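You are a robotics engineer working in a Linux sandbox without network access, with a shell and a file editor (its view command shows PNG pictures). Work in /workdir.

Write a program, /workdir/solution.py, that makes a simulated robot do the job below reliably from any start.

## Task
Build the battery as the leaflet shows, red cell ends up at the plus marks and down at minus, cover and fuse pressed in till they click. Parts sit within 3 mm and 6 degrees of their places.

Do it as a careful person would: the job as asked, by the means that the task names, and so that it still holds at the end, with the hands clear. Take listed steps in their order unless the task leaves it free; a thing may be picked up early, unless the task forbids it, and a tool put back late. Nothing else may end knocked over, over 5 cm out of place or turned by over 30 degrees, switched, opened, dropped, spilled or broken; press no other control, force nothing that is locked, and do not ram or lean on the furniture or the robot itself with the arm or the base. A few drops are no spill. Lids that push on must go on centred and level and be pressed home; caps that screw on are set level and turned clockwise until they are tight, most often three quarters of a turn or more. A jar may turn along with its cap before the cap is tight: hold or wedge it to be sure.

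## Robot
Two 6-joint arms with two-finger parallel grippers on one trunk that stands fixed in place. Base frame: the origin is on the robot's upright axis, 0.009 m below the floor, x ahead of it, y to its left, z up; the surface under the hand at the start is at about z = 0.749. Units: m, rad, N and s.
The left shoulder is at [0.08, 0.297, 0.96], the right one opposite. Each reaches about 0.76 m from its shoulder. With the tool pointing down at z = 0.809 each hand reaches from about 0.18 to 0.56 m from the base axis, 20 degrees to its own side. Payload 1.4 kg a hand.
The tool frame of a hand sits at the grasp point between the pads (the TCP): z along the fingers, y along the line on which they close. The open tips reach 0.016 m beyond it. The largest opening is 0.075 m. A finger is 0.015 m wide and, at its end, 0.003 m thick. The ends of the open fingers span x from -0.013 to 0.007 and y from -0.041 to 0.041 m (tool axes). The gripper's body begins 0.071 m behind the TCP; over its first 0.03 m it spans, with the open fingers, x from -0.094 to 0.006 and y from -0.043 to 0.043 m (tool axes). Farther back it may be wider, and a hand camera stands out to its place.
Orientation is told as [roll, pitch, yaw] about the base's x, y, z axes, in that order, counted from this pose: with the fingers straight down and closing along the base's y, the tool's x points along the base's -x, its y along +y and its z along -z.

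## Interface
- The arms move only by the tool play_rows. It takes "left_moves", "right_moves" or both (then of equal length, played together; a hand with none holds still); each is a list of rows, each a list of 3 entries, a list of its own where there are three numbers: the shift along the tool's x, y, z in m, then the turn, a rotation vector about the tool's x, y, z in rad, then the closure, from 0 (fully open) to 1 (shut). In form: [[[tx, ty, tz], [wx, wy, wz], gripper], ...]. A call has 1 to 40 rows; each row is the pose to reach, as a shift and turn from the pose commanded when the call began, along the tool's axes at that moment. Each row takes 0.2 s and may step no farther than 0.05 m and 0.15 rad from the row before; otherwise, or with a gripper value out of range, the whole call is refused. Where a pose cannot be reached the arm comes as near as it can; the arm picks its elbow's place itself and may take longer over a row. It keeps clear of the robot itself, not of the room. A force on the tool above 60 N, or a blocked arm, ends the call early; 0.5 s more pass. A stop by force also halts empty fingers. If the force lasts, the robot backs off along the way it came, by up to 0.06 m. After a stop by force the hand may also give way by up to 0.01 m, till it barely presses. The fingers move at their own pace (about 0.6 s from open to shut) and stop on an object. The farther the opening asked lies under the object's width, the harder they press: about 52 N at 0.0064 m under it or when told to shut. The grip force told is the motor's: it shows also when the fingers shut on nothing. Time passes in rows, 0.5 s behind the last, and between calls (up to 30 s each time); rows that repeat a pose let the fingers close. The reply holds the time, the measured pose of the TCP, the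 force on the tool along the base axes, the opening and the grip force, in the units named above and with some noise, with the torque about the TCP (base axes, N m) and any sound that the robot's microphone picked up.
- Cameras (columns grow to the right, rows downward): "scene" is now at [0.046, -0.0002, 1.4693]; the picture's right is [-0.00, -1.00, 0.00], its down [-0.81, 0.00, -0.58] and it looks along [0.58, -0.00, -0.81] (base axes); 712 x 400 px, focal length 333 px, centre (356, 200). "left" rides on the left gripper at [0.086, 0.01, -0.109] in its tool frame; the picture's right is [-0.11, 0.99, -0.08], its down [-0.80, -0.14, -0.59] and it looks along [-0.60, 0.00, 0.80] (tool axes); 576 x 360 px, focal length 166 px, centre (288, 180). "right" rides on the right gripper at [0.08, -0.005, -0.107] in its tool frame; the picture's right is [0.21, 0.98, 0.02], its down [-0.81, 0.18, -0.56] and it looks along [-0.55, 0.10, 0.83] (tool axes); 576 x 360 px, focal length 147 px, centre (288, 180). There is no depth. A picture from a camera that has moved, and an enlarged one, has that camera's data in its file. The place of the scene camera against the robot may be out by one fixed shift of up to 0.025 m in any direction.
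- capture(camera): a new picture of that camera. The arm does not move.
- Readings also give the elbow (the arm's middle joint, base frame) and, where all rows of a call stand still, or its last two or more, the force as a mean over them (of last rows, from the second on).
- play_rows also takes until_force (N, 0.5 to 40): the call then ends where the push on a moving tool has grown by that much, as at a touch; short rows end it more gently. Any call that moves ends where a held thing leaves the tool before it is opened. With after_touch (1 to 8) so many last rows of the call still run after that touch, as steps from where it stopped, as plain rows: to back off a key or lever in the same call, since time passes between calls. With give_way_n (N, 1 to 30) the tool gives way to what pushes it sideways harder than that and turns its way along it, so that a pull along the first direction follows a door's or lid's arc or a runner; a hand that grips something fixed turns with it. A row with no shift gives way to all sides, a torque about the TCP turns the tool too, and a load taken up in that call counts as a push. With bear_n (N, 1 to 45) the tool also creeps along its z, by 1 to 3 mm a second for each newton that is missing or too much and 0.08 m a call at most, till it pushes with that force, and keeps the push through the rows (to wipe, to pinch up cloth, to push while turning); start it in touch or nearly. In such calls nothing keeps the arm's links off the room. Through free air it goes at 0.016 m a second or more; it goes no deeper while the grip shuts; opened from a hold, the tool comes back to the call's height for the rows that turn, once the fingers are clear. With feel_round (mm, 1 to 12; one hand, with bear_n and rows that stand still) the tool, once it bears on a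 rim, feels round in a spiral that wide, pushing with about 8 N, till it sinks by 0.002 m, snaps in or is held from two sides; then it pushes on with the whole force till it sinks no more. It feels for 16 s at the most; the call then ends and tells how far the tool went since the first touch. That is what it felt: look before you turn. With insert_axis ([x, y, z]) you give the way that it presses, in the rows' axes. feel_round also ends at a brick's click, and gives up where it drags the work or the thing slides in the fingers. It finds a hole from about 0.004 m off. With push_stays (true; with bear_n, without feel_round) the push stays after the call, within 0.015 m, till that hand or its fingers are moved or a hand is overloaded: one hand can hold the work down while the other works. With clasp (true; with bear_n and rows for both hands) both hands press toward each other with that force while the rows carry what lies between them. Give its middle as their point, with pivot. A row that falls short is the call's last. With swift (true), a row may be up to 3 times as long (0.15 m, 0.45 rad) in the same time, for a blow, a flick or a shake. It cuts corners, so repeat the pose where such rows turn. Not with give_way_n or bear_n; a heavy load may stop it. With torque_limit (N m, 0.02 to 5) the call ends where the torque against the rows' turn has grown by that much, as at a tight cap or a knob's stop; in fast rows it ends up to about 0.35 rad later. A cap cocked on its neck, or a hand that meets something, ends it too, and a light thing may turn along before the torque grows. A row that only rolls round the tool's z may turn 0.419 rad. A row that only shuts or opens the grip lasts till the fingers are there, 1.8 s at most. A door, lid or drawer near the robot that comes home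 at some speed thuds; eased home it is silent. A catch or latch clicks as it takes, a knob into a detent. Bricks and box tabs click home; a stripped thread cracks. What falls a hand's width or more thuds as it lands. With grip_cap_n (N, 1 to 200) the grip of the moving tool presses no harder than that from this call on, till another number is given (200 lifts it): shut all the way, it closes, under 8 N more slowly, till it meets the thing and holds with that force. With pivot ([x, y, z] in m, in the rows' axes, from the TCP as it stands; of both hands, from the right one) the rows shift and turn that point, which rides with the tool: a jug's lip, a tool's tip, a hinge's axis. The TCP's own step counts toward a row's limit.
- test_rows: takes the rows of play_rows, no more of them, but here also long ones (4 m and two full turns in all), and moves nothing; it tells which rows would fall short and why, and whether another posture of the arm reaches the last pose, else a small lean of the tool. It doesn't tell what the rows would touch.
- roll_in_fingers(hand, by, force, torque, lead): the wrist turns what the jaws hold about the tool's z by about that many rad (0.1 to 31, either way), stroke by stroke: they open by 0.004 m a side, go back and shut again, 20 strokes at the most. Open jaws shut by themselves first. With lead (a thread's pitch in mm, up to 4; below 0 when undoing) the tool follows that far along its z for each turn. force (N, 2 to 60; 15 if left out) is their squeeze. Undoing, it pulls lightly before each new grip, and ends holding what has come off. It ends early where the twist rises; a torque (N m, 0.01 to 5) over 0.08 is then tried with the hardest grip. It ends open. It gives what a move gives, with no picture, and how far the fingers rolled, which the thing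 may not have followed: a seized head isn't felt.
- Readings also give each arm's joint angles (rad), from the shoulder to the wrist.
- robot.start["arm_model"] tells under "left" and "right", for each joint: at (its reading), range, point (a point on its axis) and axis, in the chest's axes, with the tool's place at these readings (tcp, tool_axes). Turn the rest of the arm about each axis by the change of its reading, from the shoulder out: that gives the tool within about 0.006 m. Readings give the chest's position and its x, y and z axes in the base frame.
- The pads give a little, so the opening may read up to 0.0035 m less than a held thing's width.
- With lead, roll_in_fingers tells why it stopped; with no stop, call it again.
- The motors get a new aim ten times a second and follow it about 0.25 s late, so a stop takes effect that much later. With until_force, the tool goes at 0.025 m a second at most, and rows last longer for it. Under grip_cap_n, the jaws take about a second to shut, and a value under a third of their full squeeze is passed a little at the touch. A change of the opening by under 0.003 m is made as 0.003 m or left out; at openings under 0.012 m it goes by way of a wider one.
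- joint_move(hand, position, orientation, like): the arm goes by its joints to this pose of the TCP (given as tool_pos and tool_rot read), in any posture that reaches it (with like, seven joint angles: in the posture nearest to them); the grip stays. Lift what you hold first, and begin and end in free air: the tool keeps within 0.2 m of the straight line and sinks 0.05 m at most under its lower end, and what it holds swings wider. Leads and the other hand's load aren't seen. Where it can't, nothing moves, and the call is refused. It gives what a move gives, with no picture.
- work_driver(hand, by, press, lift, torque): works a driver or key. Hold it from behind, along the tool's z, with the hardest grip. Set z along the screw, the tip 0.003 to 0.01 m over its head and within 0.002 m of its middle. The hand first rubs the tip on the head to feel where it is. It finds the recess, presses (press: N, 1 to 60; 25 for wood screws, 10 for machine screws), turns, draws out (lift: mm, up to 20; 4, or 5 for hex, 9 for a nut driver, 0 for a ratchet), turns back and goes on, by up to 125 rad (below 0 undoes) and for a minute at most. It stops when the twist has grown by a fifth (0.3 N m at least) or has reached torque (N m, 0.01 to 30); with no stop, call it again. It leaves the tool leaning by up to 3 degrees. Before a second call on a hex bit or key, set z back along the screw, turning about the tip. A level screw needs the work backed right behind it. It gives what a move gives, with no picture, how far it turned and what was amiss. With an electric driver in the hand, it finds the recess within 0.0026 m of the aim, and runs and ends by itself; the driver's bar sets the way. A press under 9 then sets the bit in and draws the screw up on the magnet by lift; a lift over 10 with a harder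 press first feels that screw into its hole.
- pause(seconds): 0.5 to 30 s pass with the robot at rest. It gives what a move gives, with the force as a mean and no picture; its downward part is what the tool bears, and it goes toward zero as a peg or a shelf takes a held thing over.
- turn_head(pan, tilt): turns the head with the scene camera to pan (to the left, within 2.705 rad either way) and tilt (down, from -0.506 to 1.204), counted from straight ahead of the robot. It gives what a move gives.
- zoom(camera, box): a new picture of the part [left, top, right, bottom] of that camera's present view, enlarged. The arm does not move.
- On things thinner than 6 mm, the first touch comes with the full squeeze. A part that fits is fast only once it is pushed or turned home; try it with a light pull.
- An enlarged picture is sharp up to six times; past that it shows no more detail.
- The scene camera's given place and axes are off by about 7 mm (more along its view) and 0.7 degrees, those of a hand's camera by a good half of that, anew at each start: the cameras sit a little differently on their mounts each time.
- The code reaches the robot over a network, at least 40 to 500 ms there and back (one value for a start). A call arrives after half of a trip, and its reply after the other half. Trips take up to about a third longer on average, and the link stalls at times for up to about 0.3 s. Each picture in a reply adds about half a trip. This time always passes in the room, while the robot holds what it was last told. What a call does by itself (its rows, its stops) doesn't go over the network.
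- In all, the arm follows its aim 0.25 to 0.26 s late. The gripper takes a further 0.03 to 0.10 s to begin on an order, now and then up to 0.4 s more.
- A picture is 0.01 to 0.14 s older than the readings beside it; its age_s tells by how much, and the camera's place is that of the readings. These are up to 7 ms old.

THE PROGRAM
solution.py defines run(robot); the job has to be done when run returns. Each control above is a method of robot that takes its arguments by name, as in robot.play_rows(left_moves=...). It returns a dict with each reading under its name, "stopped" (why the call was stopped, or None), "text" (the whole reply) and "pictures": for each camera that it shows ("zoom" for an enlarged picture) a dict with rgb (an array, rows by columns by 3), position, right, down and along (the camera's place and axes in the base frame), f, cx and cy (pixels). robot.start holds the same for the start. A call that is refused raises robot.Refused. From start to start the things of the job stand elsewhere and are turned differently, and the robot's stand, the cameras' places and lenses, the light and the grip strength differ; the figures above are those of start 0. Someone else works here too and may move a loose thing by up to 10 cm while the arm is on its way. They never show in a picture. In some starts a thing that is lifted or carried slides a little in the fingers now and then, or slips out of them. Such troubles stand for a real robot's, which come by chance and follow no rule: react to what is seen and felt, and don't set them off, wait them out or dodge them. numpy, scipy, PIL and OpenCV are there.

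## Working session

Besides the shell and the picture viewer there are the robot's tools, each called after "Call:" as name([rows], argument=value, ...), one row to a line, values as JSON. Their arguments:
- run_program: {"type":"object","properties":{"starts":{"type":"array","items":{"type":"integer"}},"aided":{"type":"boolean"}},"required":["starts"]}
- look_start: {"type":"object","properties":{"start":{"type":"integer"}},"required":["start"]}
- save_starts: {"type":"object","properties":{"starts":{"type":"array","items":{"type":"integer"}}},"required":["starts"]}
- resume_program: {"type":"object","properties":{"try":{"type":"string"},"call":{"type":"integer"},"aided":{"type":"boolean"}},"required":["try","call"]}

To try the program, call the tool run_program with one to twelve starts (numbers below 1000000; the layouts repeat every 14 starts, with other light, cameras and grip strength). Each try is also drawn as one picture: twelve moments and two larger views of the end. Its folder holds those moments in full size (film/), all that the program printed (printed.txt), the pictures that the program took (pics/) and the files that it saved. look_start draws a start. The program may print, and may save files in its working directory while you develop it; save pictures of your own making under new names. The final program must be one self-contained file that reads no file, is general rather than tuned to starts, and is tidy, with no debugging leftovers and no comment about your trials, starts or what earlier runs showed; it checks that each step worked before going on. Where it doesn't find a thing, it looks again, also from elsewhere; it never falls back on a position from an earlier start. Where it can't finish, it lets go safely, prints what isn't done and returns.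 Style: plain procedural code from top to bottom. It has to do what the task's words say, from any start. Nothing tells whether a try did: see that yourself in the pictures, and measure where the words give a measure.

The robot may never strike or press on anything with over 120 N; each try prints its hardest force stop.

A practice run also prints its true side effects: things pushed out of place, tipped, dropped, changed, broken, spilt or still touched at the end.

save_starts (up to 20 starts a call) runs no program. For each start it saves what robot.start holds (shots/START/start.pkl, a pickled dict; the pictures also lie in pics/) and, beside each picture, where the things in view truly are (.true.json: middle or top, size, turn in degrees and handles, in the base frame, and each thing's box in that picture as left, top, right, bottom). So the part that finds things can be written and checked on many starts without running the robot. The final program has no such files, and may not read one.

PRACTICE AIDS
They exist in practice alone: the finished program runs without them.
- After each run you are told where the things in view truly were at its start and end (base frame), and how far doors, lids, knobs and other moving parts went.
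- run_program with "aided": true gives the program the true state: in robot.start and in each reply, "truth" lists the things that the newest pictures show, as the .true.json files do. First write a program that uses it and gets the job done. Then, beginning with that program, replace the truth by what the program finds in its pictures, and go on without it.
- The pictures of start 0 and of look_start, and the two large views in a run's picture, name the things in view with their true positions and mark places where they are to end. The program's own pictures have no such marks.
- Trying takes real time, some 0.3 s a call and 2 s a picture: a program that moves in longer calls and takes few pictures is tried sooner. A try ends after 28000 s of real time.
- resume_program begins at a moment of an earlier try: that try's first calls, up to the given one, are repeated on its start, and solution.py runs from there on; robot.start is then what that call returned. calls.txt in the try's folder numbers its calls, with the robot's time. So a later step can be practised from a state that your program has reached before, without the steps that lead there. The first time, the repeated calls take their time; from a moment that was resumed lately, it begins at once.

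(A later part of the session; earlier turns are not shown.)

```bash
cd /workdir && cat src/1_geometry.py src/2_motion.py
```

```text
"""Builds the e-bike battery of the leaflet: ten cells, spacer, contact board, cover and fuse.

The kit board is drawn into easy reach by its handles and pushed back at the end. Its printed label
serves to calibrate the cameras and the arms. Every part is measured before it is taken, again in the
fingers, and once more in its place.

Shapes of the kit are given in its own millimetres and scaled by what is measured; all else is in
metres and radians in the base frame. A pose is a pair (position, rotation matrix).
"""
import functools
import itertools

import cv2
import numpy as np
from scipy.optimize import least_squares
from scipy.spatial import ConvexHull
from scipy.spatial.transform import Rotation

# ---------------------------------------------------------------- the robot

SIDE = {"left": 1.0, "right": -1.0}
OTHER = {"left": "right", "right": "left"}
UP = np.array([0.0, 0.0, 1.0])
DOWN = np.diag([-1.0, 1.0, -1.0])
UPPER_ARM, FOREARM, WRIST, CRANK = 0.264, 0.2523, 0.074, 0.2402
WRIST_IN_TOOL = np.array([-0.044, 0.0, -0.1663])
JOINT_LOW = np.array([-2.5, -1.5, 0.6, -1.48, -1.45, -1.98])
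JOINT_HIGH = np.array([2.5, 2.0, 2.9, 1.48, 1.45, 1.98])
JOINT_STIFFNESS = np.array([80.0, 80.0, 80.0, 10.0, 10.0, 10.0])
USUAL_TERMS = np.array([[0, -0.006, 0.002, 0, 0, 0], [0, 0.0003, 0.0015, 0.011, 0.011, 0]])
USUAL_STOOP = np.array([0.0, -0.01, 0.0])
FULL_OPENING = 0.075
WORK_HEIGHT = 0.757    # roughly; the hands' cameras measure it
TIP = np.array([0.0, 0.0, 0.017])

ARM = {}    # for each hand: its aim, its readings and its calibration
KIT = {}    # the board's pose and scale, the scene camera, and what is known of the parts


# ---------------------------------------------------------------- geometry

def rx(a):
    c, s = np.cos(a), np.sin(a)
    return np.array([[1, 0, 0], [0, c, -s], [0, s, c]])


def ry(a):
    c, s = np.cos(a), np.sin(a)
    return np.array([[c, 0, s], [0, 1, 0], [-s, 0, c]])


def rz(a):
    c, s = np.cos(a), np.sin(a)
    return np.array([[c, -s, 0], [s, c, 0], [0, 0, 1]])


def turn(vector):
    return cv2.Rodrigues(np.array(vector, float))[0]


def turn_vector(R):
    return Rotation.from_matrix(R).as_rotvec()


def norm(v):
    return float(np.linalg.norm(v))


def unit(v):
    return np.asarray(v, float) / max(norm(v), 1e-12)


def wrap(a, period=2 * np.pi):
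    return (a + period / 2) % period - period / 2


def heading(v):
    return np.arctan2(v[1], v[0])


def compose(a, b):
    return a[0] + a[1] @ b[0], a[1] @ b[1]


def invert(a):
    return -a[1].T @ a[0], a[1].T


def shifted(pose, by):
    return pose[0] + by, pose[1]


def between(a, b, t):
    return a[0] + t * (b[0] - a[0]), a[1] @ turn(t * turn_vector(a[1].T @ b[1]))


def tool_axes(bearing, lean=0.0, roll=0.0):
    """Fingers down, leaning so that they point toward the bearing, and rolled about their own line."""
    return rz(bearing) @ ry(-lean) @ rz(roll) @ DOWN


def shoulder(hand):
    return np.array([0.06, 0.3 * SIDE[hand], 0.96])


def forward(hand, q):
    a, b, c = q[1], q[1] + q[2] - CRANK, q[1] + q[2] + q[3]
    out = 0.02 + UPPER_ARM * np.sin(a) + FOREARM * np.sin(b) + WRIST * np.sin(c)
    up = UPPER_ARM * np.cos(a) + FOREARM * np.cos(b) + WRIST * np.cos(c)
    R = rz(q[0]) @ ry(c) @ rx(q[4]) @ rz(q[5])
    return shoulder(hand) + rz(q[0]) @ [out, 0, up] - R @ WRIST_IN_TOOL, R


def inverse(hand, pose):
    """Joint angles for a pose; beyond the reach they come out with a straight elbow."""
    w = pose[0] + pose[1] @ WRIST_IN_TOOL - shoulder(hand)
    bearing = heading(w)
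    M = rz(-bearing) @ pose[1]
    c = np.arctan2(M[0, 2], M[2, 2]) % (2 * np.pi)
    M = ry(-c) @ M
    out, up = np.hypot(w[0], w[1]) - 0.02 - WRIST * np.sin(c), w[2] - WRIST * np.cos(c)
    bend = np.arccos(np.clip((out ** 2 + up ** 2 - UPPER_ARM ** 2 - FOREARM ** 2) / (2 * UPPER_ARM * FOREARM), -1, 1))
    a = np.arctan2(out, up) - np.arctan2(FOREARM * np.sin(bend), UPPER_ARM + FOREARM * np.cos(bend))
    return np.array([bearing, a, bend + CRANK, c - a - bend - CRANK,
                     np.arctan2(-M[1, 2], M[2, 2]), np.arctan2(-M[0, 1], M[0, 0])])


def joint_margin(q):
    return min((q - JOINT_LOW).min(), (JOINT_HIGH - q).min())


def jacobian(hand, q, point=(0, 0, 0)):
    """Shift of a point given in the tool frame, and turn of the tool, for each joint (6 x 6)."""
    p, R = forward(hand, q)
    columns = []
    for d in np.eye(6) * 1e-5:
        p1, R1 = forward(hand, q + d)
        W = R1 @ R.T
        columns.append(np.r_[p1 - p + (R1 - R) @ point, W[2, 1], W[0, 2], W[1, 0]] / 1e-5)
    return np.array(columns).T


def weight_torques(q):
    c = q[1] + q[2] + q[3]
    hand = 0.5 * (ry(c) @ rx(q[4]))[:, 2]
    pitch = 0.96 * np.sin(c) + hand[0]
    elbow = pitch + 4.9 * np.sin(q[1] + q[2] - CRANK)
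    return np.array([0, elbow + 8.2 * np.sin(q[1]), elbow, pitch, -hand[1] * np.cos(c), 0])


def joint_error(terms, q):
    """How far the links lie from the motors' readings: zero offsets, and give under weight."""
    return terms[0] + terms[1] * weight_torques(q)


def stooped(pose, stoop):
    """The pose with the trunk tilted by this rotation vector."""
    return compose((0.96 * UP, turn(stoop)), shifted(pose, -0.96 * UP))


def true_pose(hand, q=None):
    arm = ARM[hand]
    q = arm["q"] if q is None else q
    return stooped(forward(hand, q + joint_error(arm["terms"], q) + arm["local"]), KIT["stoop"])


def motor_angles(hand, pose):
    arm = ARM[hand]
    q = inverse(hand, stooped(pose, -KIT["stoop"])) - arm["local"]
    return q - joint_error(arm["terms"], q - arm["terms"][0])


def reachable(hand, pose):
    return joint_margin(motor_angles(hand, pose)) > 0


# ---------------------------------------------------------------- moving

def take_readings(reply):
    KIT["clicks"] += any(sound in str(reply.get("heard")) for sound in ("click", "snap"))
    for hand, arm in ARM.items():
        R = Rotation.from_euler("xyz", reply[hand + "_tool_rot"]).as_matrix() @ DOWN
        arm["q"] = inverse(hand, (np.array(reply[hand + "_tool_pos"]), R))
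        arm["width"] = reply[hand + "_width"]
        arm["force"] = np.array(reply[hand + "_wrist_force"])


def set_up(robot):
    KIT.clear()
    KIT.update(scale=0.001, f=robot.start["pictures"]["scene"]["f"], board=(WORK_HEIGHT * UP, np.eye(3)),
               stoop=USUAL_STOOP, loose=[], built=[], failed=[], clicks=0)
    for hand in SIDE:
        model, picture = robot.start["arm_model"][hand], robot.start["pictures"][hand]
        pose = np.add(model["tcp"], robot.start["chest position"]), Rotation.from_matrix(model["tool_axes"]).as_matrix().T
        ARM[hand] = {"aim": inverse(hand, pose), "opening": FULL_OPENING, "f": picture["f"],
                     "mount": compose(invert(pose), camera_pose(picture)), "mount_error": np.zeros(6),
                     "terms": USUAL_TERMS, "local": np.zeros(6), "moves": np.zeros(6), "tips": [], "sightings": [],
                     "lag": np.array([0.006, 0.003, 0.0175, 0.02, 0.018, 0.0145]),
                     "sag": np.array([0, 0.004, 0.003, 0, 0, 0])}
    take_readings(robot.start)


def joint_lag(hand, q):
    """How far friction keeps each joint behind its aim."""
    return ARM[hand]["lag"] + [0, 0.0027 * abs(weight_torques(q)[1]), 0, 0, 0, 0]


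def renew_aims(robot):
    """Gives each arm an absolute aim, from which the relative rows can be counted. Any stop resets both."""
    for hand, arm in ARM.items():
        arm["aim"] = arm["q"]
        for rise in (0.0, 0.01, 0.03):
            p, R = shifted(forward(hand, np.clip(arm["q"], JOINT_LOW - 0.04, JOINT_HIGH + 0.04)), rise * UP)
            try:
                take_readings(robot.joint_move(hand=hand, position=p.tolist(),
                                               orientation=Rotation.from_matrix(R @ DOWN).as_euler("xyz").tolist()))
            except robot.Refused:
                continue
            arm["aim"] = inverse(hand, (p, R))
            break


def play(robot, aims):
    """Plays a list of joint aims for one or both hands. Tells if they ran to their end."""
    poses = {hand: [forward(hand, ARM[hand]["aim"])] for hand in aims}
    for row in zip(*aims.values()):
        ends = {hand: (poses[hand][-1], forward(hand, np.clip(q, JOINT_LOW - [0, 0, 0.15, 0.045, 0.07, 0.07], JOINT_HIGH + 0.045)))
                for hand, q in zip(aims, row)}
        n = 1 + int(max(max(norm(b[0] - a[0]) / 0.049, norm(turn_vector(a[1].T @ b[1])) / 0.148) for a, b in ends.values()))
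        for hand, (a, b) in ends.items():
            poses[hand] += [between(a, b, (i + 1) / n) for i in range(n)]
    for first in range(0, len(next(iter(poses.values()))) - 1, 40):
        moves = {}
        for hand, path in poses.items():
            closure = float(np.clip(1 - ARM[hand]["opening"] / FULL_OPENING, 0, 1))
            part = path[first + 1:first + 41]
            steps = [compose(invert(path[first]), pose) for pose in part]
            moves[hand + "_moves"] = [[p.tolist(), turn_vector(R).tolist(), closure] for p, R in steps]
            ARM[hand]["aim"] = inverse(hand, part[-1])
        try:
            reply = robot.play_rows(**moves)
            take_readings(reply)
        except robot.Refused as refusal:
            reply = {"stopped": str(refusal) or "refused"}
        if reply["stopped"] or "out of reach" in reply["text"]:
            print("A move was stopped:", reply["stopped"] or "out of reach")
            renew_aims(robot)
            return False
    return True


def lead_friction(hand, path):
    """Aims that make the joints follow the path in spite of their friction, and each joint's last way."""
    arm = ARM[hand]
    path = np.array(path)
    ways, aims = np.zeros_like(path), path.copy()
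    for j, least in enumerate((0.0015, 0.004, 0.004, 0.003, 0.003, 0.003)):
        way, mark = 0.0, path[0, j]
        for k in range(1, len(path)):
            if way * (path[k, j] - mark) > 0:
                mark = path[k, j]
            else:
                ahead = path[k:, j] - mark
                far = ahead[np.abs(ahead) > least]
                if len(far) and np.sign(far[0]) != way and np.abs(ahead[:2]).max() > least:
                    way = np.sign(far[0])
                    aims[k, j] = mark + way * max(abs(ahead[0]), min(1.5 * (way * ahead).max(), 3 * least))
            ways[k, j] = way
    ways[0] = ways[1]
    aims = [q + way * joint_lag(hand, q) - arm["sag"] for q, way in zip([*aims, path[-1]], [*ways, ways[-1]])]
    return aims + aims[-1:], ways[-1]


def glide(robot, routes, speed=0.2, free=True):
    """Takes one or both hands smoothly along lists of motor angles. In free air the friction is learnt."""
    routes = {hand: np.array([ARM[hand]["q"], *route]) for hand, route in routes.items()}
    lengths = {}
    for hand, route in routes.items():
        poses = [forward(hand, q) for q in route]
        lengths[hand] = np.cumsum([0] + [max(norm(b[0] - a[0]), 0.33 * norm(turn_vector(a[1].T @ b[1])), 1e-6)
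                                         for a, b in zip(poses, poses[1:])])
    n = 1 + int(max(s[-1] for s in lengths.values()) / (0.2 * speed))
    pace = np.ones(n) if n < 2 else np.r_[0.5, np.ones(n - 1), 0.6, 0.25]
    share = np.r_[0, np.cumsum(pace) / pace.sum()]
    aims, ways, paths = {}, {}, {}
    for hand, route in routes.items():
        paths[hand] = np.array([np.interp(share * lengths[hand][-1], lengths[hand], column) for column in route.T]).T
        aims[hand], ways[hand] = lead_friction(hand, paths[hand])
    if not play(robot, aims):
        return False
    for hand, path in paths.items():
        arm = ARM[hand]
        ran = free & (np.abs(path[-1] - path[max(0, len(path) - 5)]) > 0.02)
        error = np.clip(arm["q"] - path[-1], -0.012, 0.012) * ran * np.maximum(0.07, 1 / (arm["moves"] + 3))
        arm["lag"] -= error * ways[hand]
        arm["sag"] += error * [0.3, 1, 1, 0.7, 0.3, 0.3]
        arm["moves"] += ran
        print("glide", hand, ((arm["q"] - path[-1]) * 1000).round(), ((forward(hand, arm["q"])[0] - forward(hand, path[-1])[0]) * 1000).round(1), ways[hand], arm["force"], arm["width"])  # DEV
    return True


def straight(hand, poses):
    """Motor angles along straight lines from the present pose through the given ones."""
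    route = []
    for a, b in zip([true_pose(hand), *poses], poses):
        n = 1 + int(max(norm(b[0] - a[0]) / 0.02, norm(turn_vector(a[1].T @ b[1])) / 0.15))
        route += [np.clip(motor_angles(hand, between(a, b, (i + 1) / n)), JOINT_LOW, JOINT_HIGH) for i in range(n)]
    return route


def move(robot, hand, *poses, speed=0.1, free=True):
    return glide(robot, {hand: straight(hand, poses)}, speed, free)


def set_opening(robot, hand, opening):
    ARM[hand]["opening"] = opening
    play(robot, {hand: [ARM[hand]["aim"]] * 3})
    return ARM[hand]["width"]


def rest_pose(hand):
    """Beside the board, with the hand's camera looking over it from under the fingers."""
    return np.array([0.31, 0.44 * SIDE[hand], 0.99]), tool_axes(-0.65 * SIDE[hand], 0.62)


def rest_angles(hand):
    return motor_angles(hand, rest_pose(hand))


def shortfall(hand, goal, points):
    """What points of the tool lack of their places at the goal, and how each joint moves them."""
    p, R = true_pose(hand)
    return goal[0] - p + points @ (goal[1] - R).T, np.array([jacobian(hand, ARM[hand]["q"], point)[:3] for point in points])


def trim(robot, hand, goal, points, tolerance):
    """Turns the wrist till a swing of the shoulder alone would bring the points to the goal. Tells if any turn was needed.

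    Small moves of all joints at once are not precise; the wrist's alone are.
    """
    for attempt in range(7):
        miss, J = shortfall(hand, goal, points)
        swing = J[:, :2, 1] / J[:, 2, 1].mean()
        miss = (miss[:, :2] - swing * miss[:, 2].mean()).ravel() / np.sqrt(len(points))
        J = (J[:, :2, 3:] - swing[..., None] * J[:, 2, 3:].mean(0)).reshape(-1, 3) / np.sqrt(len(points))
        step = np.linalg.solve(J.T @ J + np.diag([1e-4, 1e-4, 2e-4]), J.T @ miss)
        step = np.sign(step) * np.maximum(np.abs(step), 0.0031) * (np.abs(step) * np.linalg.norm(J, axis=0) > 0.5 * tolerance)
        print("trim", hand, round(norm(miss) * 1000, 2), (step * 1000).round(1), (ARM[hand]["q"] * 1000).round(1))  # DEV
        if norm(miss) < tolerance * (1 + 0.1 * attempt) or not step.any():
            break
        if not play(robot, {hand: lead_friction(hand, [ARM[hand]["q"], ARM[hand]["q"] + np.r_[0, 0, 0, step]])[0]}):
            break
    return attempt > 0


def strain(hand, force, point=TIP):
    """How far the joints' aims must lie ahead for the point of the tool to push with this force."""
    return jacobian(hand, inverse(hand, true_pose(hand)), point)[:3].T @ force / JOINT_STIFFNESS


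def bear(robot, hand, force, point=TIP, rub=0.0):
    """Pushes down with so many newtons, rubbing round with a sideways force if asked."""
    arm = ARM[hand]
    aim = arm["q"] - arm["sag"] + strain(hand, -force * UP, point)
    aims = list(np.linspace(arm["aim"], aim, 5)[1:])
    if rub:
        aims += [aim + rub * min(1, (20 - k) / 6) * (strain(hand, rz(k)[:, 0], point) + [0, 0, 0, 0, 0, 0.02 * np.sin(0.6 * k)]) for k in range(21)]
    return play(robot, {hand: aims})
```

```bash
cd /workdir && cat src/3_vision.py src/4_calib.py
```

```text
# ---------------------------------------------------------------- cameras and edges

def camera_pose(picture):
    axes = np.c_[picture["right"], picture["down"], picture["along"]]
    return np.array(picture["position"], float), Rotation.from_matrix(axes).as_matrix()


def nudged(pose, x):
    """The pose shifted by x[:3] and turned about itself by x[3:6]."""
    return pose[0] + x[:3], turn(x[3:6]) @ pose[1]


def hand_camera(hand, pose):
    return compose(pose, nudged(ARM[hand]["mount"], ARM[hand]["mount_error"]))


def project(view, points):
    d = (np.asarray(points, float) - view["pose"][0]) @ view["pose"][1]
    return view["centre"] + view["f"] * d[..., :2] / np.maximum(d[..., 2:], 1e-4)


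def on_level(view, pixels, z):
    """Where the rays of these pixels meet the height z."""
    flat = (np.asarray(pixels, float) - view["centre"]) / view["f"]
    rays = np.concatenate([flat, np.ones_like(flat[..., :1])], -1) @ view["pose"][1].T
    return view["pose"][0] + rays * (z - view["pose"][0][2]) / np.minimum(rays[..., 2:], -1e-3)


def as_view(picture, camera):
    """A picture with the best known pose of its camera."""
    view = {"camera": camera, "f": picture["f"], "centre": np.array([picture["cx"], picture["cy"]]),
            "image": cv2.GaussianBlur(picture["rgb"].astype(np.float32), (0, 0), 0.8)}
    if camera == "scene":
        view["pose"] = KIT["camera"]
    else:
        view["q"] = ARM[camera]["q"] = inverse(camera, compose(camera_pose(picture), invert(ARM[camera]["mount"])))
        view["pose"] = hand_camera(camera, true_pose(camera))
    return view


def whole_view(camera, pose=None):
    if camera == "scene":
        return {"pose": KIT["camera"], "f": KIT["f"], "centre": np.array([356.0, 200.0])}
    return {"pose": hand_camera(camera, pose or true_pose(camera)), "f": ARM[camera]["f"], "centre": np.array([288.0, 180.0])}


def look(robot, camera, points):
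    """An enlarged picture that holds the given points."""
    view = whole_view(camera)
    size = 2 * view["centre"]
    pixels = project(view, points)
    half = size / 2 * min(1.0, max(1 / 6, *(np.ptp(pixels, axis=0) / size)))
    middle = np.clip((pixels.min(0) + pixels.max(0)) / 2, half, size - half)
    box = [int(round(c)) for c in (*(middle - half), *(middle + half))]
    return as_view(robot.zoom(camera=camera, box=box)["pictures"]["zoom"], camera)


def look_at(robot, camera, point, detail=2.2):
    """A picture around the point, with about so many pixels to the millimetre."""
    view = whole_view(camera)
    span = view["pose"][1][:, :2] @ view["centre"] / (1000 * detail)
    return look(robot, camera, [point - span, point + span])


def sample(image, pixels):
    at = (pixels - 0.5).astype(np.float32)
    return cv2.remap(image, at[..., 0], at[..., 1], cv2.INTER_LINEAR, borderMode=cv2.BORDER_REPLICATE)


def in_picture(view, pixels, border=2):
    return np.all((pixels > border) & (pixels < np.array(view["image"].shape[1::-1]) - border), axis=-1)


# An outline has a row for each of its points: place, direction (the inside is on its left), and how the
# colour changes from inside to outside (zeros where any change will do).

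def circle(x, y, z, radius, n=16, change=(0, 0, 0)):
    a = (np.arange(n) + 0.5) * 2 * np.pi / n
    return np.c_[x + radius * np.cos(a), y + radius * np.sin(a), np.full(n, z), -np.sin(a), np.cos(a), np.zeros(n),
                 np.tile(change, (n, 1))]


def line(a, b, step=4.0, change=(0, 0, 0)):
    a, b = np.array(a, float), np.array(b, float)
    n = max(2, int(norm(b - a) / step))
    return np.c_[a + np.outer((np.arange(n) + 0.5) / n, b - a), np.tile(np.r_[unit(b - a), change], (n, 1))]


def rectangle(x, y, z, dx, dy, step=4.0, change=(0, 0, 0)):
    c = [(x + dx, y - dy, z), (x + dx, y + dy, z), (x - dx, y + dy, z), (x - dx, y - dy, z)]
    return np.vstack([line(c[i], c[(i + 1) % 4], step, change) for i in range(4)])


def at(pose, millimetres):
    """Points given in a part's own millimetres, in the base frame."""
    return pose[0] + KIT["scale"] * np.asarray(millimetres, float) @ pose[1].T


def within(pose, points):
    """Points of the base frame, in a part's own millimetres."""
    return (points - pose[0]) @ pose[1] / KIT["scale"]


def corners(low, high):
    return np.array(list(itertools.product(*zip(low, high))), float)


def placed(outline, pose):
    return np.c_[at(pose, outline[:, :3]), outline[:, 3:6] @ pose[1].T, outline[:, 6:]]


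def traced(view, outline):
    """The outline in the picture: its pixels, and the directions along it and outward across it."""
    pixels = project(view, outline[:, :3])
    along = project(view, outline[:, :3] + 1e-4 * outline[:, 3:6]) - pixels
    along /= np.linalg.norm(along, axis=1, keepdims=True) + 1e-12
    return pixels, along, np.c_[-along[:, 1], along[:, 0]]


def contrast(view, outline, pixels, across):
    """How plainly, from 0 to 1, the outline's edges show at these pixels."""
    slope = sample(view["image"], pixels + across) - sample(view["image"], pixels - across)
    return np.clip(np.where(outline[:, 6:].any(1), (slope * outline[:, 6:]).sum(-1), np.abs(slope).mean(-1)) / 20, 0, 1)


def best_shift(view, outline, reach):
    """The shift in the picture, within reach, that lays the whole outline best on edges."""
    if len(outline) < 12:
        return np.zeros(2)
    pixels, _, across = traced(view, outline)
    shifts = np.array(list(itertools.product(np.linspace(-reach, reach, 2 * int(reach / 1.35) + 1), repeat=2)))
    scores = contrast(view, outline, pixels + shifts[:, None], 1.5 * across).sum(1)
    return shifts[np.argmax((scores + 3) * (1 - 0.15 * (shifts ** 2).sum(1) / reach ** 2))]


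def find_edges(view, outline, seen, reach):
    """Searches across the outline. Gives the edge pixels, their normals and how well each was seen."""
    pixels, along, across = traced(view, outline)
    if reach > 8:
        pixels, reach = pixels + best_shift(view, outline[seen & in_picture(view, pixels)], reach), 5
    offsets = np.arange(-reach - 1.5, reach + 1.6, 0.5)
    grid = pixels[:, None] + offsets[None, :, None] * across[:, None]
    profile = sum(sample(view["image"], grid + k * along[:, None]) for k in (-1.2, 0, 1.2)) / 3
    slope, offsets, change = profile[:, 2:] - profile[:, :-2], offsets[1:-1], outline[:, 6:9]
    slope = np.where(change.any(1)[:, None], np.einsum("nok,nk->no", slope, change), np.linalg.norm(slope, axis=2) / 1.7)
    peaks = (slope[:, 1:-1] >= slope[:, :-2]) & (slope[:, 1:-1] > slope[:, 2:])
    score = np.sqrt(np.maximum(slope[:, 1:-1] * peaks - 1.0, 0)) * np.exp(-0.5 * (offsets[1:-1] / (0.8 * reach)) ** 2)
    k, i = score.argmax(1) + 1, np.arange(len(outline))
    a, b, c = slope[i, k - 1], slope[i, k], slope[i, k + 1]
    found = offsets[k] + 0.25 * np.clip((a - c) / np.minimum(a - 2 * b + c, -1e-6), -1, 1)
    weight = np.clip((b - 1.5) / 5.0, 0, 1) * (score.max(1) > 0) * in_picture(view, pixels)
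    return pixels + found[:, None] * across, across, weight


def fit_edges(model, spread, reaches=(6, 4, 3, 2), start=None):
    """Finds the x, expected within spread of zero, at which model(x) lies on the pictures' edges.

    model(x) lists (view, outline, which of its points can be seen). Gives x, its covariance, which
    points are in sight and which lie on an edge.
    """
    spread = np.array(spread, float)
    x = np.zeros(len(spread)) if start is None else np.array(start, float)
    for reach in reaches:
        parts = model(x)
        edges = [find_edges(*part, reach) for part in parts]
        shown = np.concatenate([seen & in_picture(view, project(view, outline[:, :3])) for view, outline, seen in parts])
        weight = np.concatenate([e[2] for e in edges]) * shown

        def misses(y):
            return np.concatenate([((project(view, outline[:, :3]) - e[0]) * e[1]).sum(1)
                                   for (view, outline, _), e in zip(model(y), edges)])

        miss = misses(x)
        J = np.stack([(misses(x + d) - miss) / 1e-3 for d in np.diag(spread * 1e-3)], 1)
        step = np.zeros(len(x))
        for width in (1.2, 0.8, 0.5, 0.4, 0.4):
            w = weight / (1 + ((miss + J @ step) / (width * reach)) ** 2) ** 2
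            H = J.T @ (J * w[:, None]) + np.eye(len(x))
            step = -np.linalg.solve(H, J.T @ (w * miss) + x / spread)
        x = x + step * spread
    hits = (np.abs(miss + J @ step) < 0.5 * reach) & (weight > 0.2)
    KIT["last_fit"] = (model(x), shown, hits)  # DEV
    return x, np.linalg.inv(H) * np.outer(spread, spread), shown, hits


# ---------------------------------------------------------------- the kit board and the calibration

POCKETS = [(u, v) for u in (11, -11) for v in (44, 22, 0, -22, -44)]
LABEL_U, BASE_TOP = -72.2, 26.0
BRIGHTER, DARKER = (0.33, 0.33, 0.33), (-0.33, -0.33, -0.33)
LABEL = np.vstack([circle(LABEL_U + u, v + 0.3, 0.7, 9.18, 16, (0, 1, 0)) for u, v in POCKETS]
                  + [rectangle(LABEL_U, 0.3, 0.7, 25.1, 58.1, 5, (-1, 0, 0))])
POCKET_RIMS = np.vstack([circle(u, v, BASE_TOP, 10.1, 16, BRIGHTER) for u, v in POCKETS])
BASE_EDGE = rectangle(0, 0, BASE_TOP, 23.6, 56.7, 4, DARKER)
FRONT_EDGE = line((-140.2, 300, 0.4), (-140.2, -300, 0.4), 10, (0, 0, -1))
FAR_EDGES = np.array([point for point in rectangle(0, 0, 0.4, 138.6, 299.25, 10, (0.7, 0, -0.7)) if point[0] > -138])


def landmarks(view):
    """The board's outlines. Of the pockets' rims only the near halves are sharp; the far ones show a chamfer."""
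    near = np.cross(within(KIT["board"], view["pose"][0]) - POCKET_RIMS[:, :3], POCKET_RIMS[:, 3:6])[:, 2] > 0
    return np.vstack([LABEL, POCKET_RIMS[near], BASE_EDGE, FRONT_EDGE] + [FAR_EDGES] * (view["camera"] == "scene"))


def edge_directions(image, faint):
    slopes = np.dstack(np.gradient(cv2.GaussianBlur(image.astype(np.float32), (0, 0), 0.7)))
    return slopes / (np.linalg.norm(slopes, axis=2, keepdims=True) + faint)


def label_guesses(view, board, reach, turns):
    """Where the label may be within reach (mm) of its place on the given board: pixels of its corners."""
    u, v = np.meshgrid(np.arange(-reach - 36, reach + 37, 2.0), np.arange(-reach - 70, reach + 71, 2.0), indexing="ij")
    flat = sample(cv2.GaussianBlur(view["image"][..., 1], (0, 0), 0.8), project(view, at(board, np.stack([u + LABEL_U, v, 0 * u], -1))))
    flat = edge_directions(flat, 4.0)
    a, b = np.meshgrid(np.arange(-36, 37, 2.0), np.arange(-70, 71, 2.0), indexing="ij")
    guesses = []
    for size, angle in itertools.product((0.88, 0.92, 0.96, 1.0, 1.04, 1.08, 1.12), turns):
        s, t = (a * np.cos(angle) + b * np.sin(angle)) / size, (b * np.cos(angle) - a * np.sin(angle)) / size
        white = (np.abs(s) < 25) & (np.abs(t) < 58)
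        for pu, pv in POCKETS:
            white &= np.hypot(s - pu, t - pv) > 9.2
        _, score, _, (j, i) = cv2.minMaxLoc(cv2.matchTemplate(flat, edge_directions(white, 0.15), cv2.TM_CCORR))
        middle = np.array([u[i, 0] + 36 + LABEL_U, v[0, j] + 70, 0])
        guesses.append((score / size, project(view, at(board, middle + size * corners((-25, -58, 0), (25, 58, 0)) @ rz(angle).T))))
    guesses.sort(key=lambda g: -g[0])
    return [pixels for _, pixels in guesses[:3]]


def locate_camera(view, reach):
    """The camera's pose against the board, from a guess within reach (mm): (pose, covariance, share of edges met)."""
    spread = np.array([0.02] * 3 + [0.1] * 3)
    board = KIT["board"]
    label, outline = at(board, corners((LABEL_U - 25, -58, 0), (LABEL_U + 25, 58, 0))), placed(landmarks(view), board)

    def fit(start, reaches):
        x, cover, shown, hits = fit_edges(lambda x: [(dict(view, pose=nudged(view["pose"], x)), outline, seen)],
                                          3 * spread, reaches, start)
        return x, cover, hits.sum() / max(shown.sum(), 150)

    fits, nearby = [], project(view, label) + best_shift(view, outline[::2], 0.03 * view["f"])
    for pixels in label_guesses(view, board, reach, np.radians(np.arange(-12, 13, 3))) + [nearby]:
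        x = least_squares(lambda x: np.r_[(project(dict(view, pose=nudged(view["pose"], x)), label) - pixels).ravel() / 6,
                                          x / spread], np.zeros(6)).x
        pose, hand = nudged(view["pose"], x), view["camera"]
        fingers = hand_solids(hand, compose(pose, invert(ARM[hand]["mount"])))[:-1] if hand in ARM else []
        seen = ~hidden(pose[0], outline[:, :3], solids_of(others(None)) + fingers)
        x = fit(x, (8, 6, 4, 3))[0]
        column = np.r_[22 * KIT["scale"] * board[1][:, 1], 0, 0, 0]
        fits += [fit(x + k * column, (4, 3, 2, 2)) for k in range(-2, 3)]
        if max(f[2] for f in fits) > 0.7:
            break
    x, cover, share = max(fits, key=lambda f: f[2])
    return nudged(view["pose"], x), cover, share


def slid(pose, x):
    """The pose shifted by x[:2] and turned by x[2] on the level."""
    return pose[0] + [x[0], x[1], 0], rz(x[2]) @ pose[1]


def put_board(board):
    """Notes that the board now lies at this pose, and with it all that is on it."""
    change = compose(board, invert(KIT["board"]))
    for part in others(None):
        if on_board(middle_of(part)):
            part["pose"] = compose(change, part["pose"])
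    KIT["board"] = board


def find_board(robot):
    """Looks for the board where it is thought to be, then anywhere in front of the robot, and sets the scene camera by it."""
    level, guesses = KIT["board"][0][2], [KIT["board"]]
    ahead = np.array([0.5, -0.05, level]), np.eye(3)
    view = look(robot, "scene", at(ahead, corners((-270, -420, 0), (270, 380, 0))))
    for pixels in label_guesses(view, ahead, 260, np.radians(np.arange(-24, 25, 4))):
        points = on_level(view, pixels, level)
        R = rz(heading(points[2] - points[0]) - np.pi / 2)
        guesses.append((at((points.mean(0), R), (-LABEL_U, 0, 0)), R))
    for rough in guesses:
        put_board(rough)
        camera, _, share = locate_camera(view, 30) if in_picture(view, project(view, rough[0])) else (None, None, 0)
        print("board", share)  # DEV
        if share > 0.65:
            p, R = compose(view["pose"], compose(invert(camera), rough))
            put_board((on_level(view, project(view, p), level), rz(heading(R[:, 0]))))
            KIT["camera"] = compose(KIT["board"], compose(invert(rough), camera))
            return True
        put_board(guesses[0])
    return False


FINGER_END = np.array([0.005, 0.001, 0.0153])
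TERM_SPREAD = np.array([[0.025, 0.008, 0.008, 0.035, 0.02, 0.05], [0, 0.0005, 0.0015, 0.004, 0.005, 0]])
STOOP_SPREAD = np.array([0.005, 0.008, 0.0])
MOUNT_SPREAD = np.array([0.003] * 3 + [0.007] * 3)
# Poses of the left hand from which its camera sees the label: place, bearing, lean and roll.
LABEL_VIEWS = [((0.34, 0.2, 0.92), -1.0, 0.0, 0.0), ((0.35, 0.05, 0.92), -0.7, 0.3, 0.6), ((0.46, -0.06, 0.93), -0.7, 0.6, 0.9),
               ((0.46, 0.08, 0.93), -1.3, 0.6, 0.0), ((0.42, 0.15, 1.05), -0.4, 0.5, 0.0)]
JOINT_SCATTER = np.array([0.001, 0.001, 0.001, 0.002, 0.003, 0.003])


def sight_fingertips(view, hand):
    """Notes the directions in which the hand's camera sees the ends of its own fingers."""
    arm, pose = ARM[hand], true_pose(hand)
    shade = 2 * view["image"][..., 0] - view["image"][..., 2]
    pixels = np.stack(np.indices(shade.shape)[::-1], -1) + 0.5
    for side in (-1, 1):
        end = (FINGER_END + [0, arm["width"] / 2, 0]) * [1, side, 1]
        tip, behind = project(view, [pose[0] + pose[1] @ end, pose[0] + pose[1] @ (end - [0.002, -0.002 * side, 0.02])])
        near = np.linalg.norm(pixels - tip, axis=-1) < 0.09 * view["f"]
        dark = pixels[near & (shade < np.percentile(shade[near], (5, 50)).mean())]
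        depth = (dark - tip) @ unit(tip - behind)
        if len(dark) > 30 and depth.max() < 0.075 * view["f"]:
            arm["tips"].append((end, (dark[depth > depth.max() - 0.006 * view["f"]].mean(0) - view["centre"]) / view["f"]))


def sight_label(view, reach):
    """Notes where the hand's camera was against the board at the joint angles of this picture. Tells if that was seen."""
    hand = view["camera"]
    pose, cover, share = locate_camera(dict(view, pose=hand_camera(hand, true_pose(hand, view["q"]))), reach)
    print("sight", hand, round(share, 2))  # DEV
    if share > 0.55:
        ARM[hand]["sightings"].append({"q": view["q"], "pose": pose, "cover": cover, "board": KIT["board"]})
    return share > 0.55


def calibrate():
    """Fits the board's size and places, the joints' errors and the cameras' mounts to all that was sighted."""
    sightings, now = [(hand, seen) for hand, arm in ARM.items() for seen in arm["sightings"]], KIT["board"]
    arm_spread = np.r_[TERM_SPREAD.ravel(), MOUNT_SPREAD]
    spread = np.r_[0.05, [0.03] * 7, STOOP_SPREAD, arm_spread, arm_spread]
    weights = []
    for hand, seen in sightings:
        J = jacobian(hand, seen["q"], ARM[hand]["mount"][0]) * JOINT_SCATTER
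        weights.append(np.linalg.inv(np.linalg.cholesky(2 * seen["cover"] + J @ J.T)))

    def corrected(pose, board, x):
        """x begins with the changes of size and height, and of the board's present and earlier place."""
        dx, dy, angle = x[2:5] if board is now else x[5:8]
        return board[0] + [dx, dy, x[1]] + (1 + x[0]) * rz(angle) @ (pose[0] - board[0]), rz(angle) @ pose[1]

    def misses(y):
        x, out = y * spread, []
        own = dict(zip(ARM, x[11:].reshape(2, -1)))
        mounts = {hand: nudged(arm["mount"], own[hand][12:]) for hand, arm in ARM.items()}
        for (hand, seen), W in zip(sightings, weights):
            q = seen["q"] + joint_error(USUAL_TERMS + own[hand][:12].reshape(2, 6), seen["q"])
            a = compose(stooped(forward(hand, q), USUAL_STOOP + x[8:11]), mounts[hand])
            b = corrected(seen["pose"], seen["board"], x)
            out.append(W @ np.r_[a[0] - b[0], turn_vector(a[1] @ b[1].T)])
        out += [(project({"pose": mounts[hand], "f": 1, "centre": 0}, end) - seen) / 0.002 for hand in ARM for end, seen in ARM[hand]["tips"]]
        return np.concatenate(out + [y])

    y = np.zeros(len(spread))
    for _ in sightings:
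        y = least_squares(misses, least_squares(misses, y, loss="soft_l1", f_scale=4).x, loss="cauchy", f_scale=4).x
        errors = np.linalg.norm(misses(y)[:6 * len(sightings)].reshape(-1, 6), axis=1)
        print("sighting errors", errors.round())  # DEV
        if errors.max() < 14:
            break
        weights[errors.argmax()] *= 0
    x = y * spread
    for part in others(None):
        part["pose"] = corrected(part["pose"], now, x)
    for (hand, arm), own in zip(ARM.items(), x[11:].reshape(2, -1)):
        kept = [dict(seen, pose=corrected(seen["pose"], seen["board"], x), board=corrected(seen["board"], seen["board"], x))
                for (whose, seen), W in zip(sightings, weights) if whose == hand and W.any()]
        arm.update(terms=USUAL_TERMS + own[:12].reshape(2, 6), mount_error=own[12:], local=np.zeros(6), sightings=kept)
    KIT.update(board=corrected(now, now, x), camera=corrected(KIT["camera"], now, x), scale=KIT["scale"] * (1 + x[0]),
               stoop=USUAL_STOOP + x[8:11])
    print("calibrated", KIT["board"][0], np.degrees(heading(KIT["board"][1][:, 0])).round(2), round(KIT["scale"] * 1000, 4), KIT['stoop'][:2])  # DEV


def sight_board(robot):
    """Shows the label to each hand's camera from several poses, and calibrates. Tells if it was seen often enough."""
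    along, views = np.array([0.4, 0.6, 0.0]) * (KIT["board"][0] - [0.58, 0.0, 0.0]), []
    for hand, side in SIDE.items():
        routes = []
        for place, bearing, lean, roll in LABEL_VIEWS:
            poses = [(np.multiply(place, (1, side, 1)) + share * along, tool_axes(side * bearing, lean, side * roll))
                     for share in (1.0, 0.7, 0.4, 0.0)]
            routes += [[motor_angles(hand, pose)] for pose in poses if reachable(hand, pose)][:1]
        for route in routes + [[rest_angles(hand)]]:
            glide(robot, {hand: route})
            views.append(look(robot, hand, at(KIT["board"], corners((-130, -100, 0), (60, 100, 0)))))
    earlier = {hand: arm["sightings"] for hand, arm in ARM.items()}
    for reach in (90, 40):
        for hand, arm in ARM.items():
            arm["sightings"] = list(earlier[hand])
        seen = [sight_label(view, reach) for view in views]
        calibrate()
        if all(seen):
            break
    return all(len(arm["sightings"]) >= 4 for arm in ARM.values())


def sight_fingers(robot):
    """Shows each hand's camera its fingers over the bare table."""
    glide(robot, {hand: [motor_angles(hand, (np.array([0.24, 0.27 * side, 0.88]), DOWN))] for hand, side in SIDE.items()})
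    for hand, opening in itertools.product(SIDE, (0.02, FULL_OPENING)):
        set_opening(robot, hand, opening)
        p, R = true_pose(hand)
        sight_fingertips(look(robot, hand, p + corners((0, -0.06, -0.01), (0, 0.06, 0.02)) @ R.T), hand)
    glide(robot, {hand: [rest_angles(hand)] for hand in SIDE})
```

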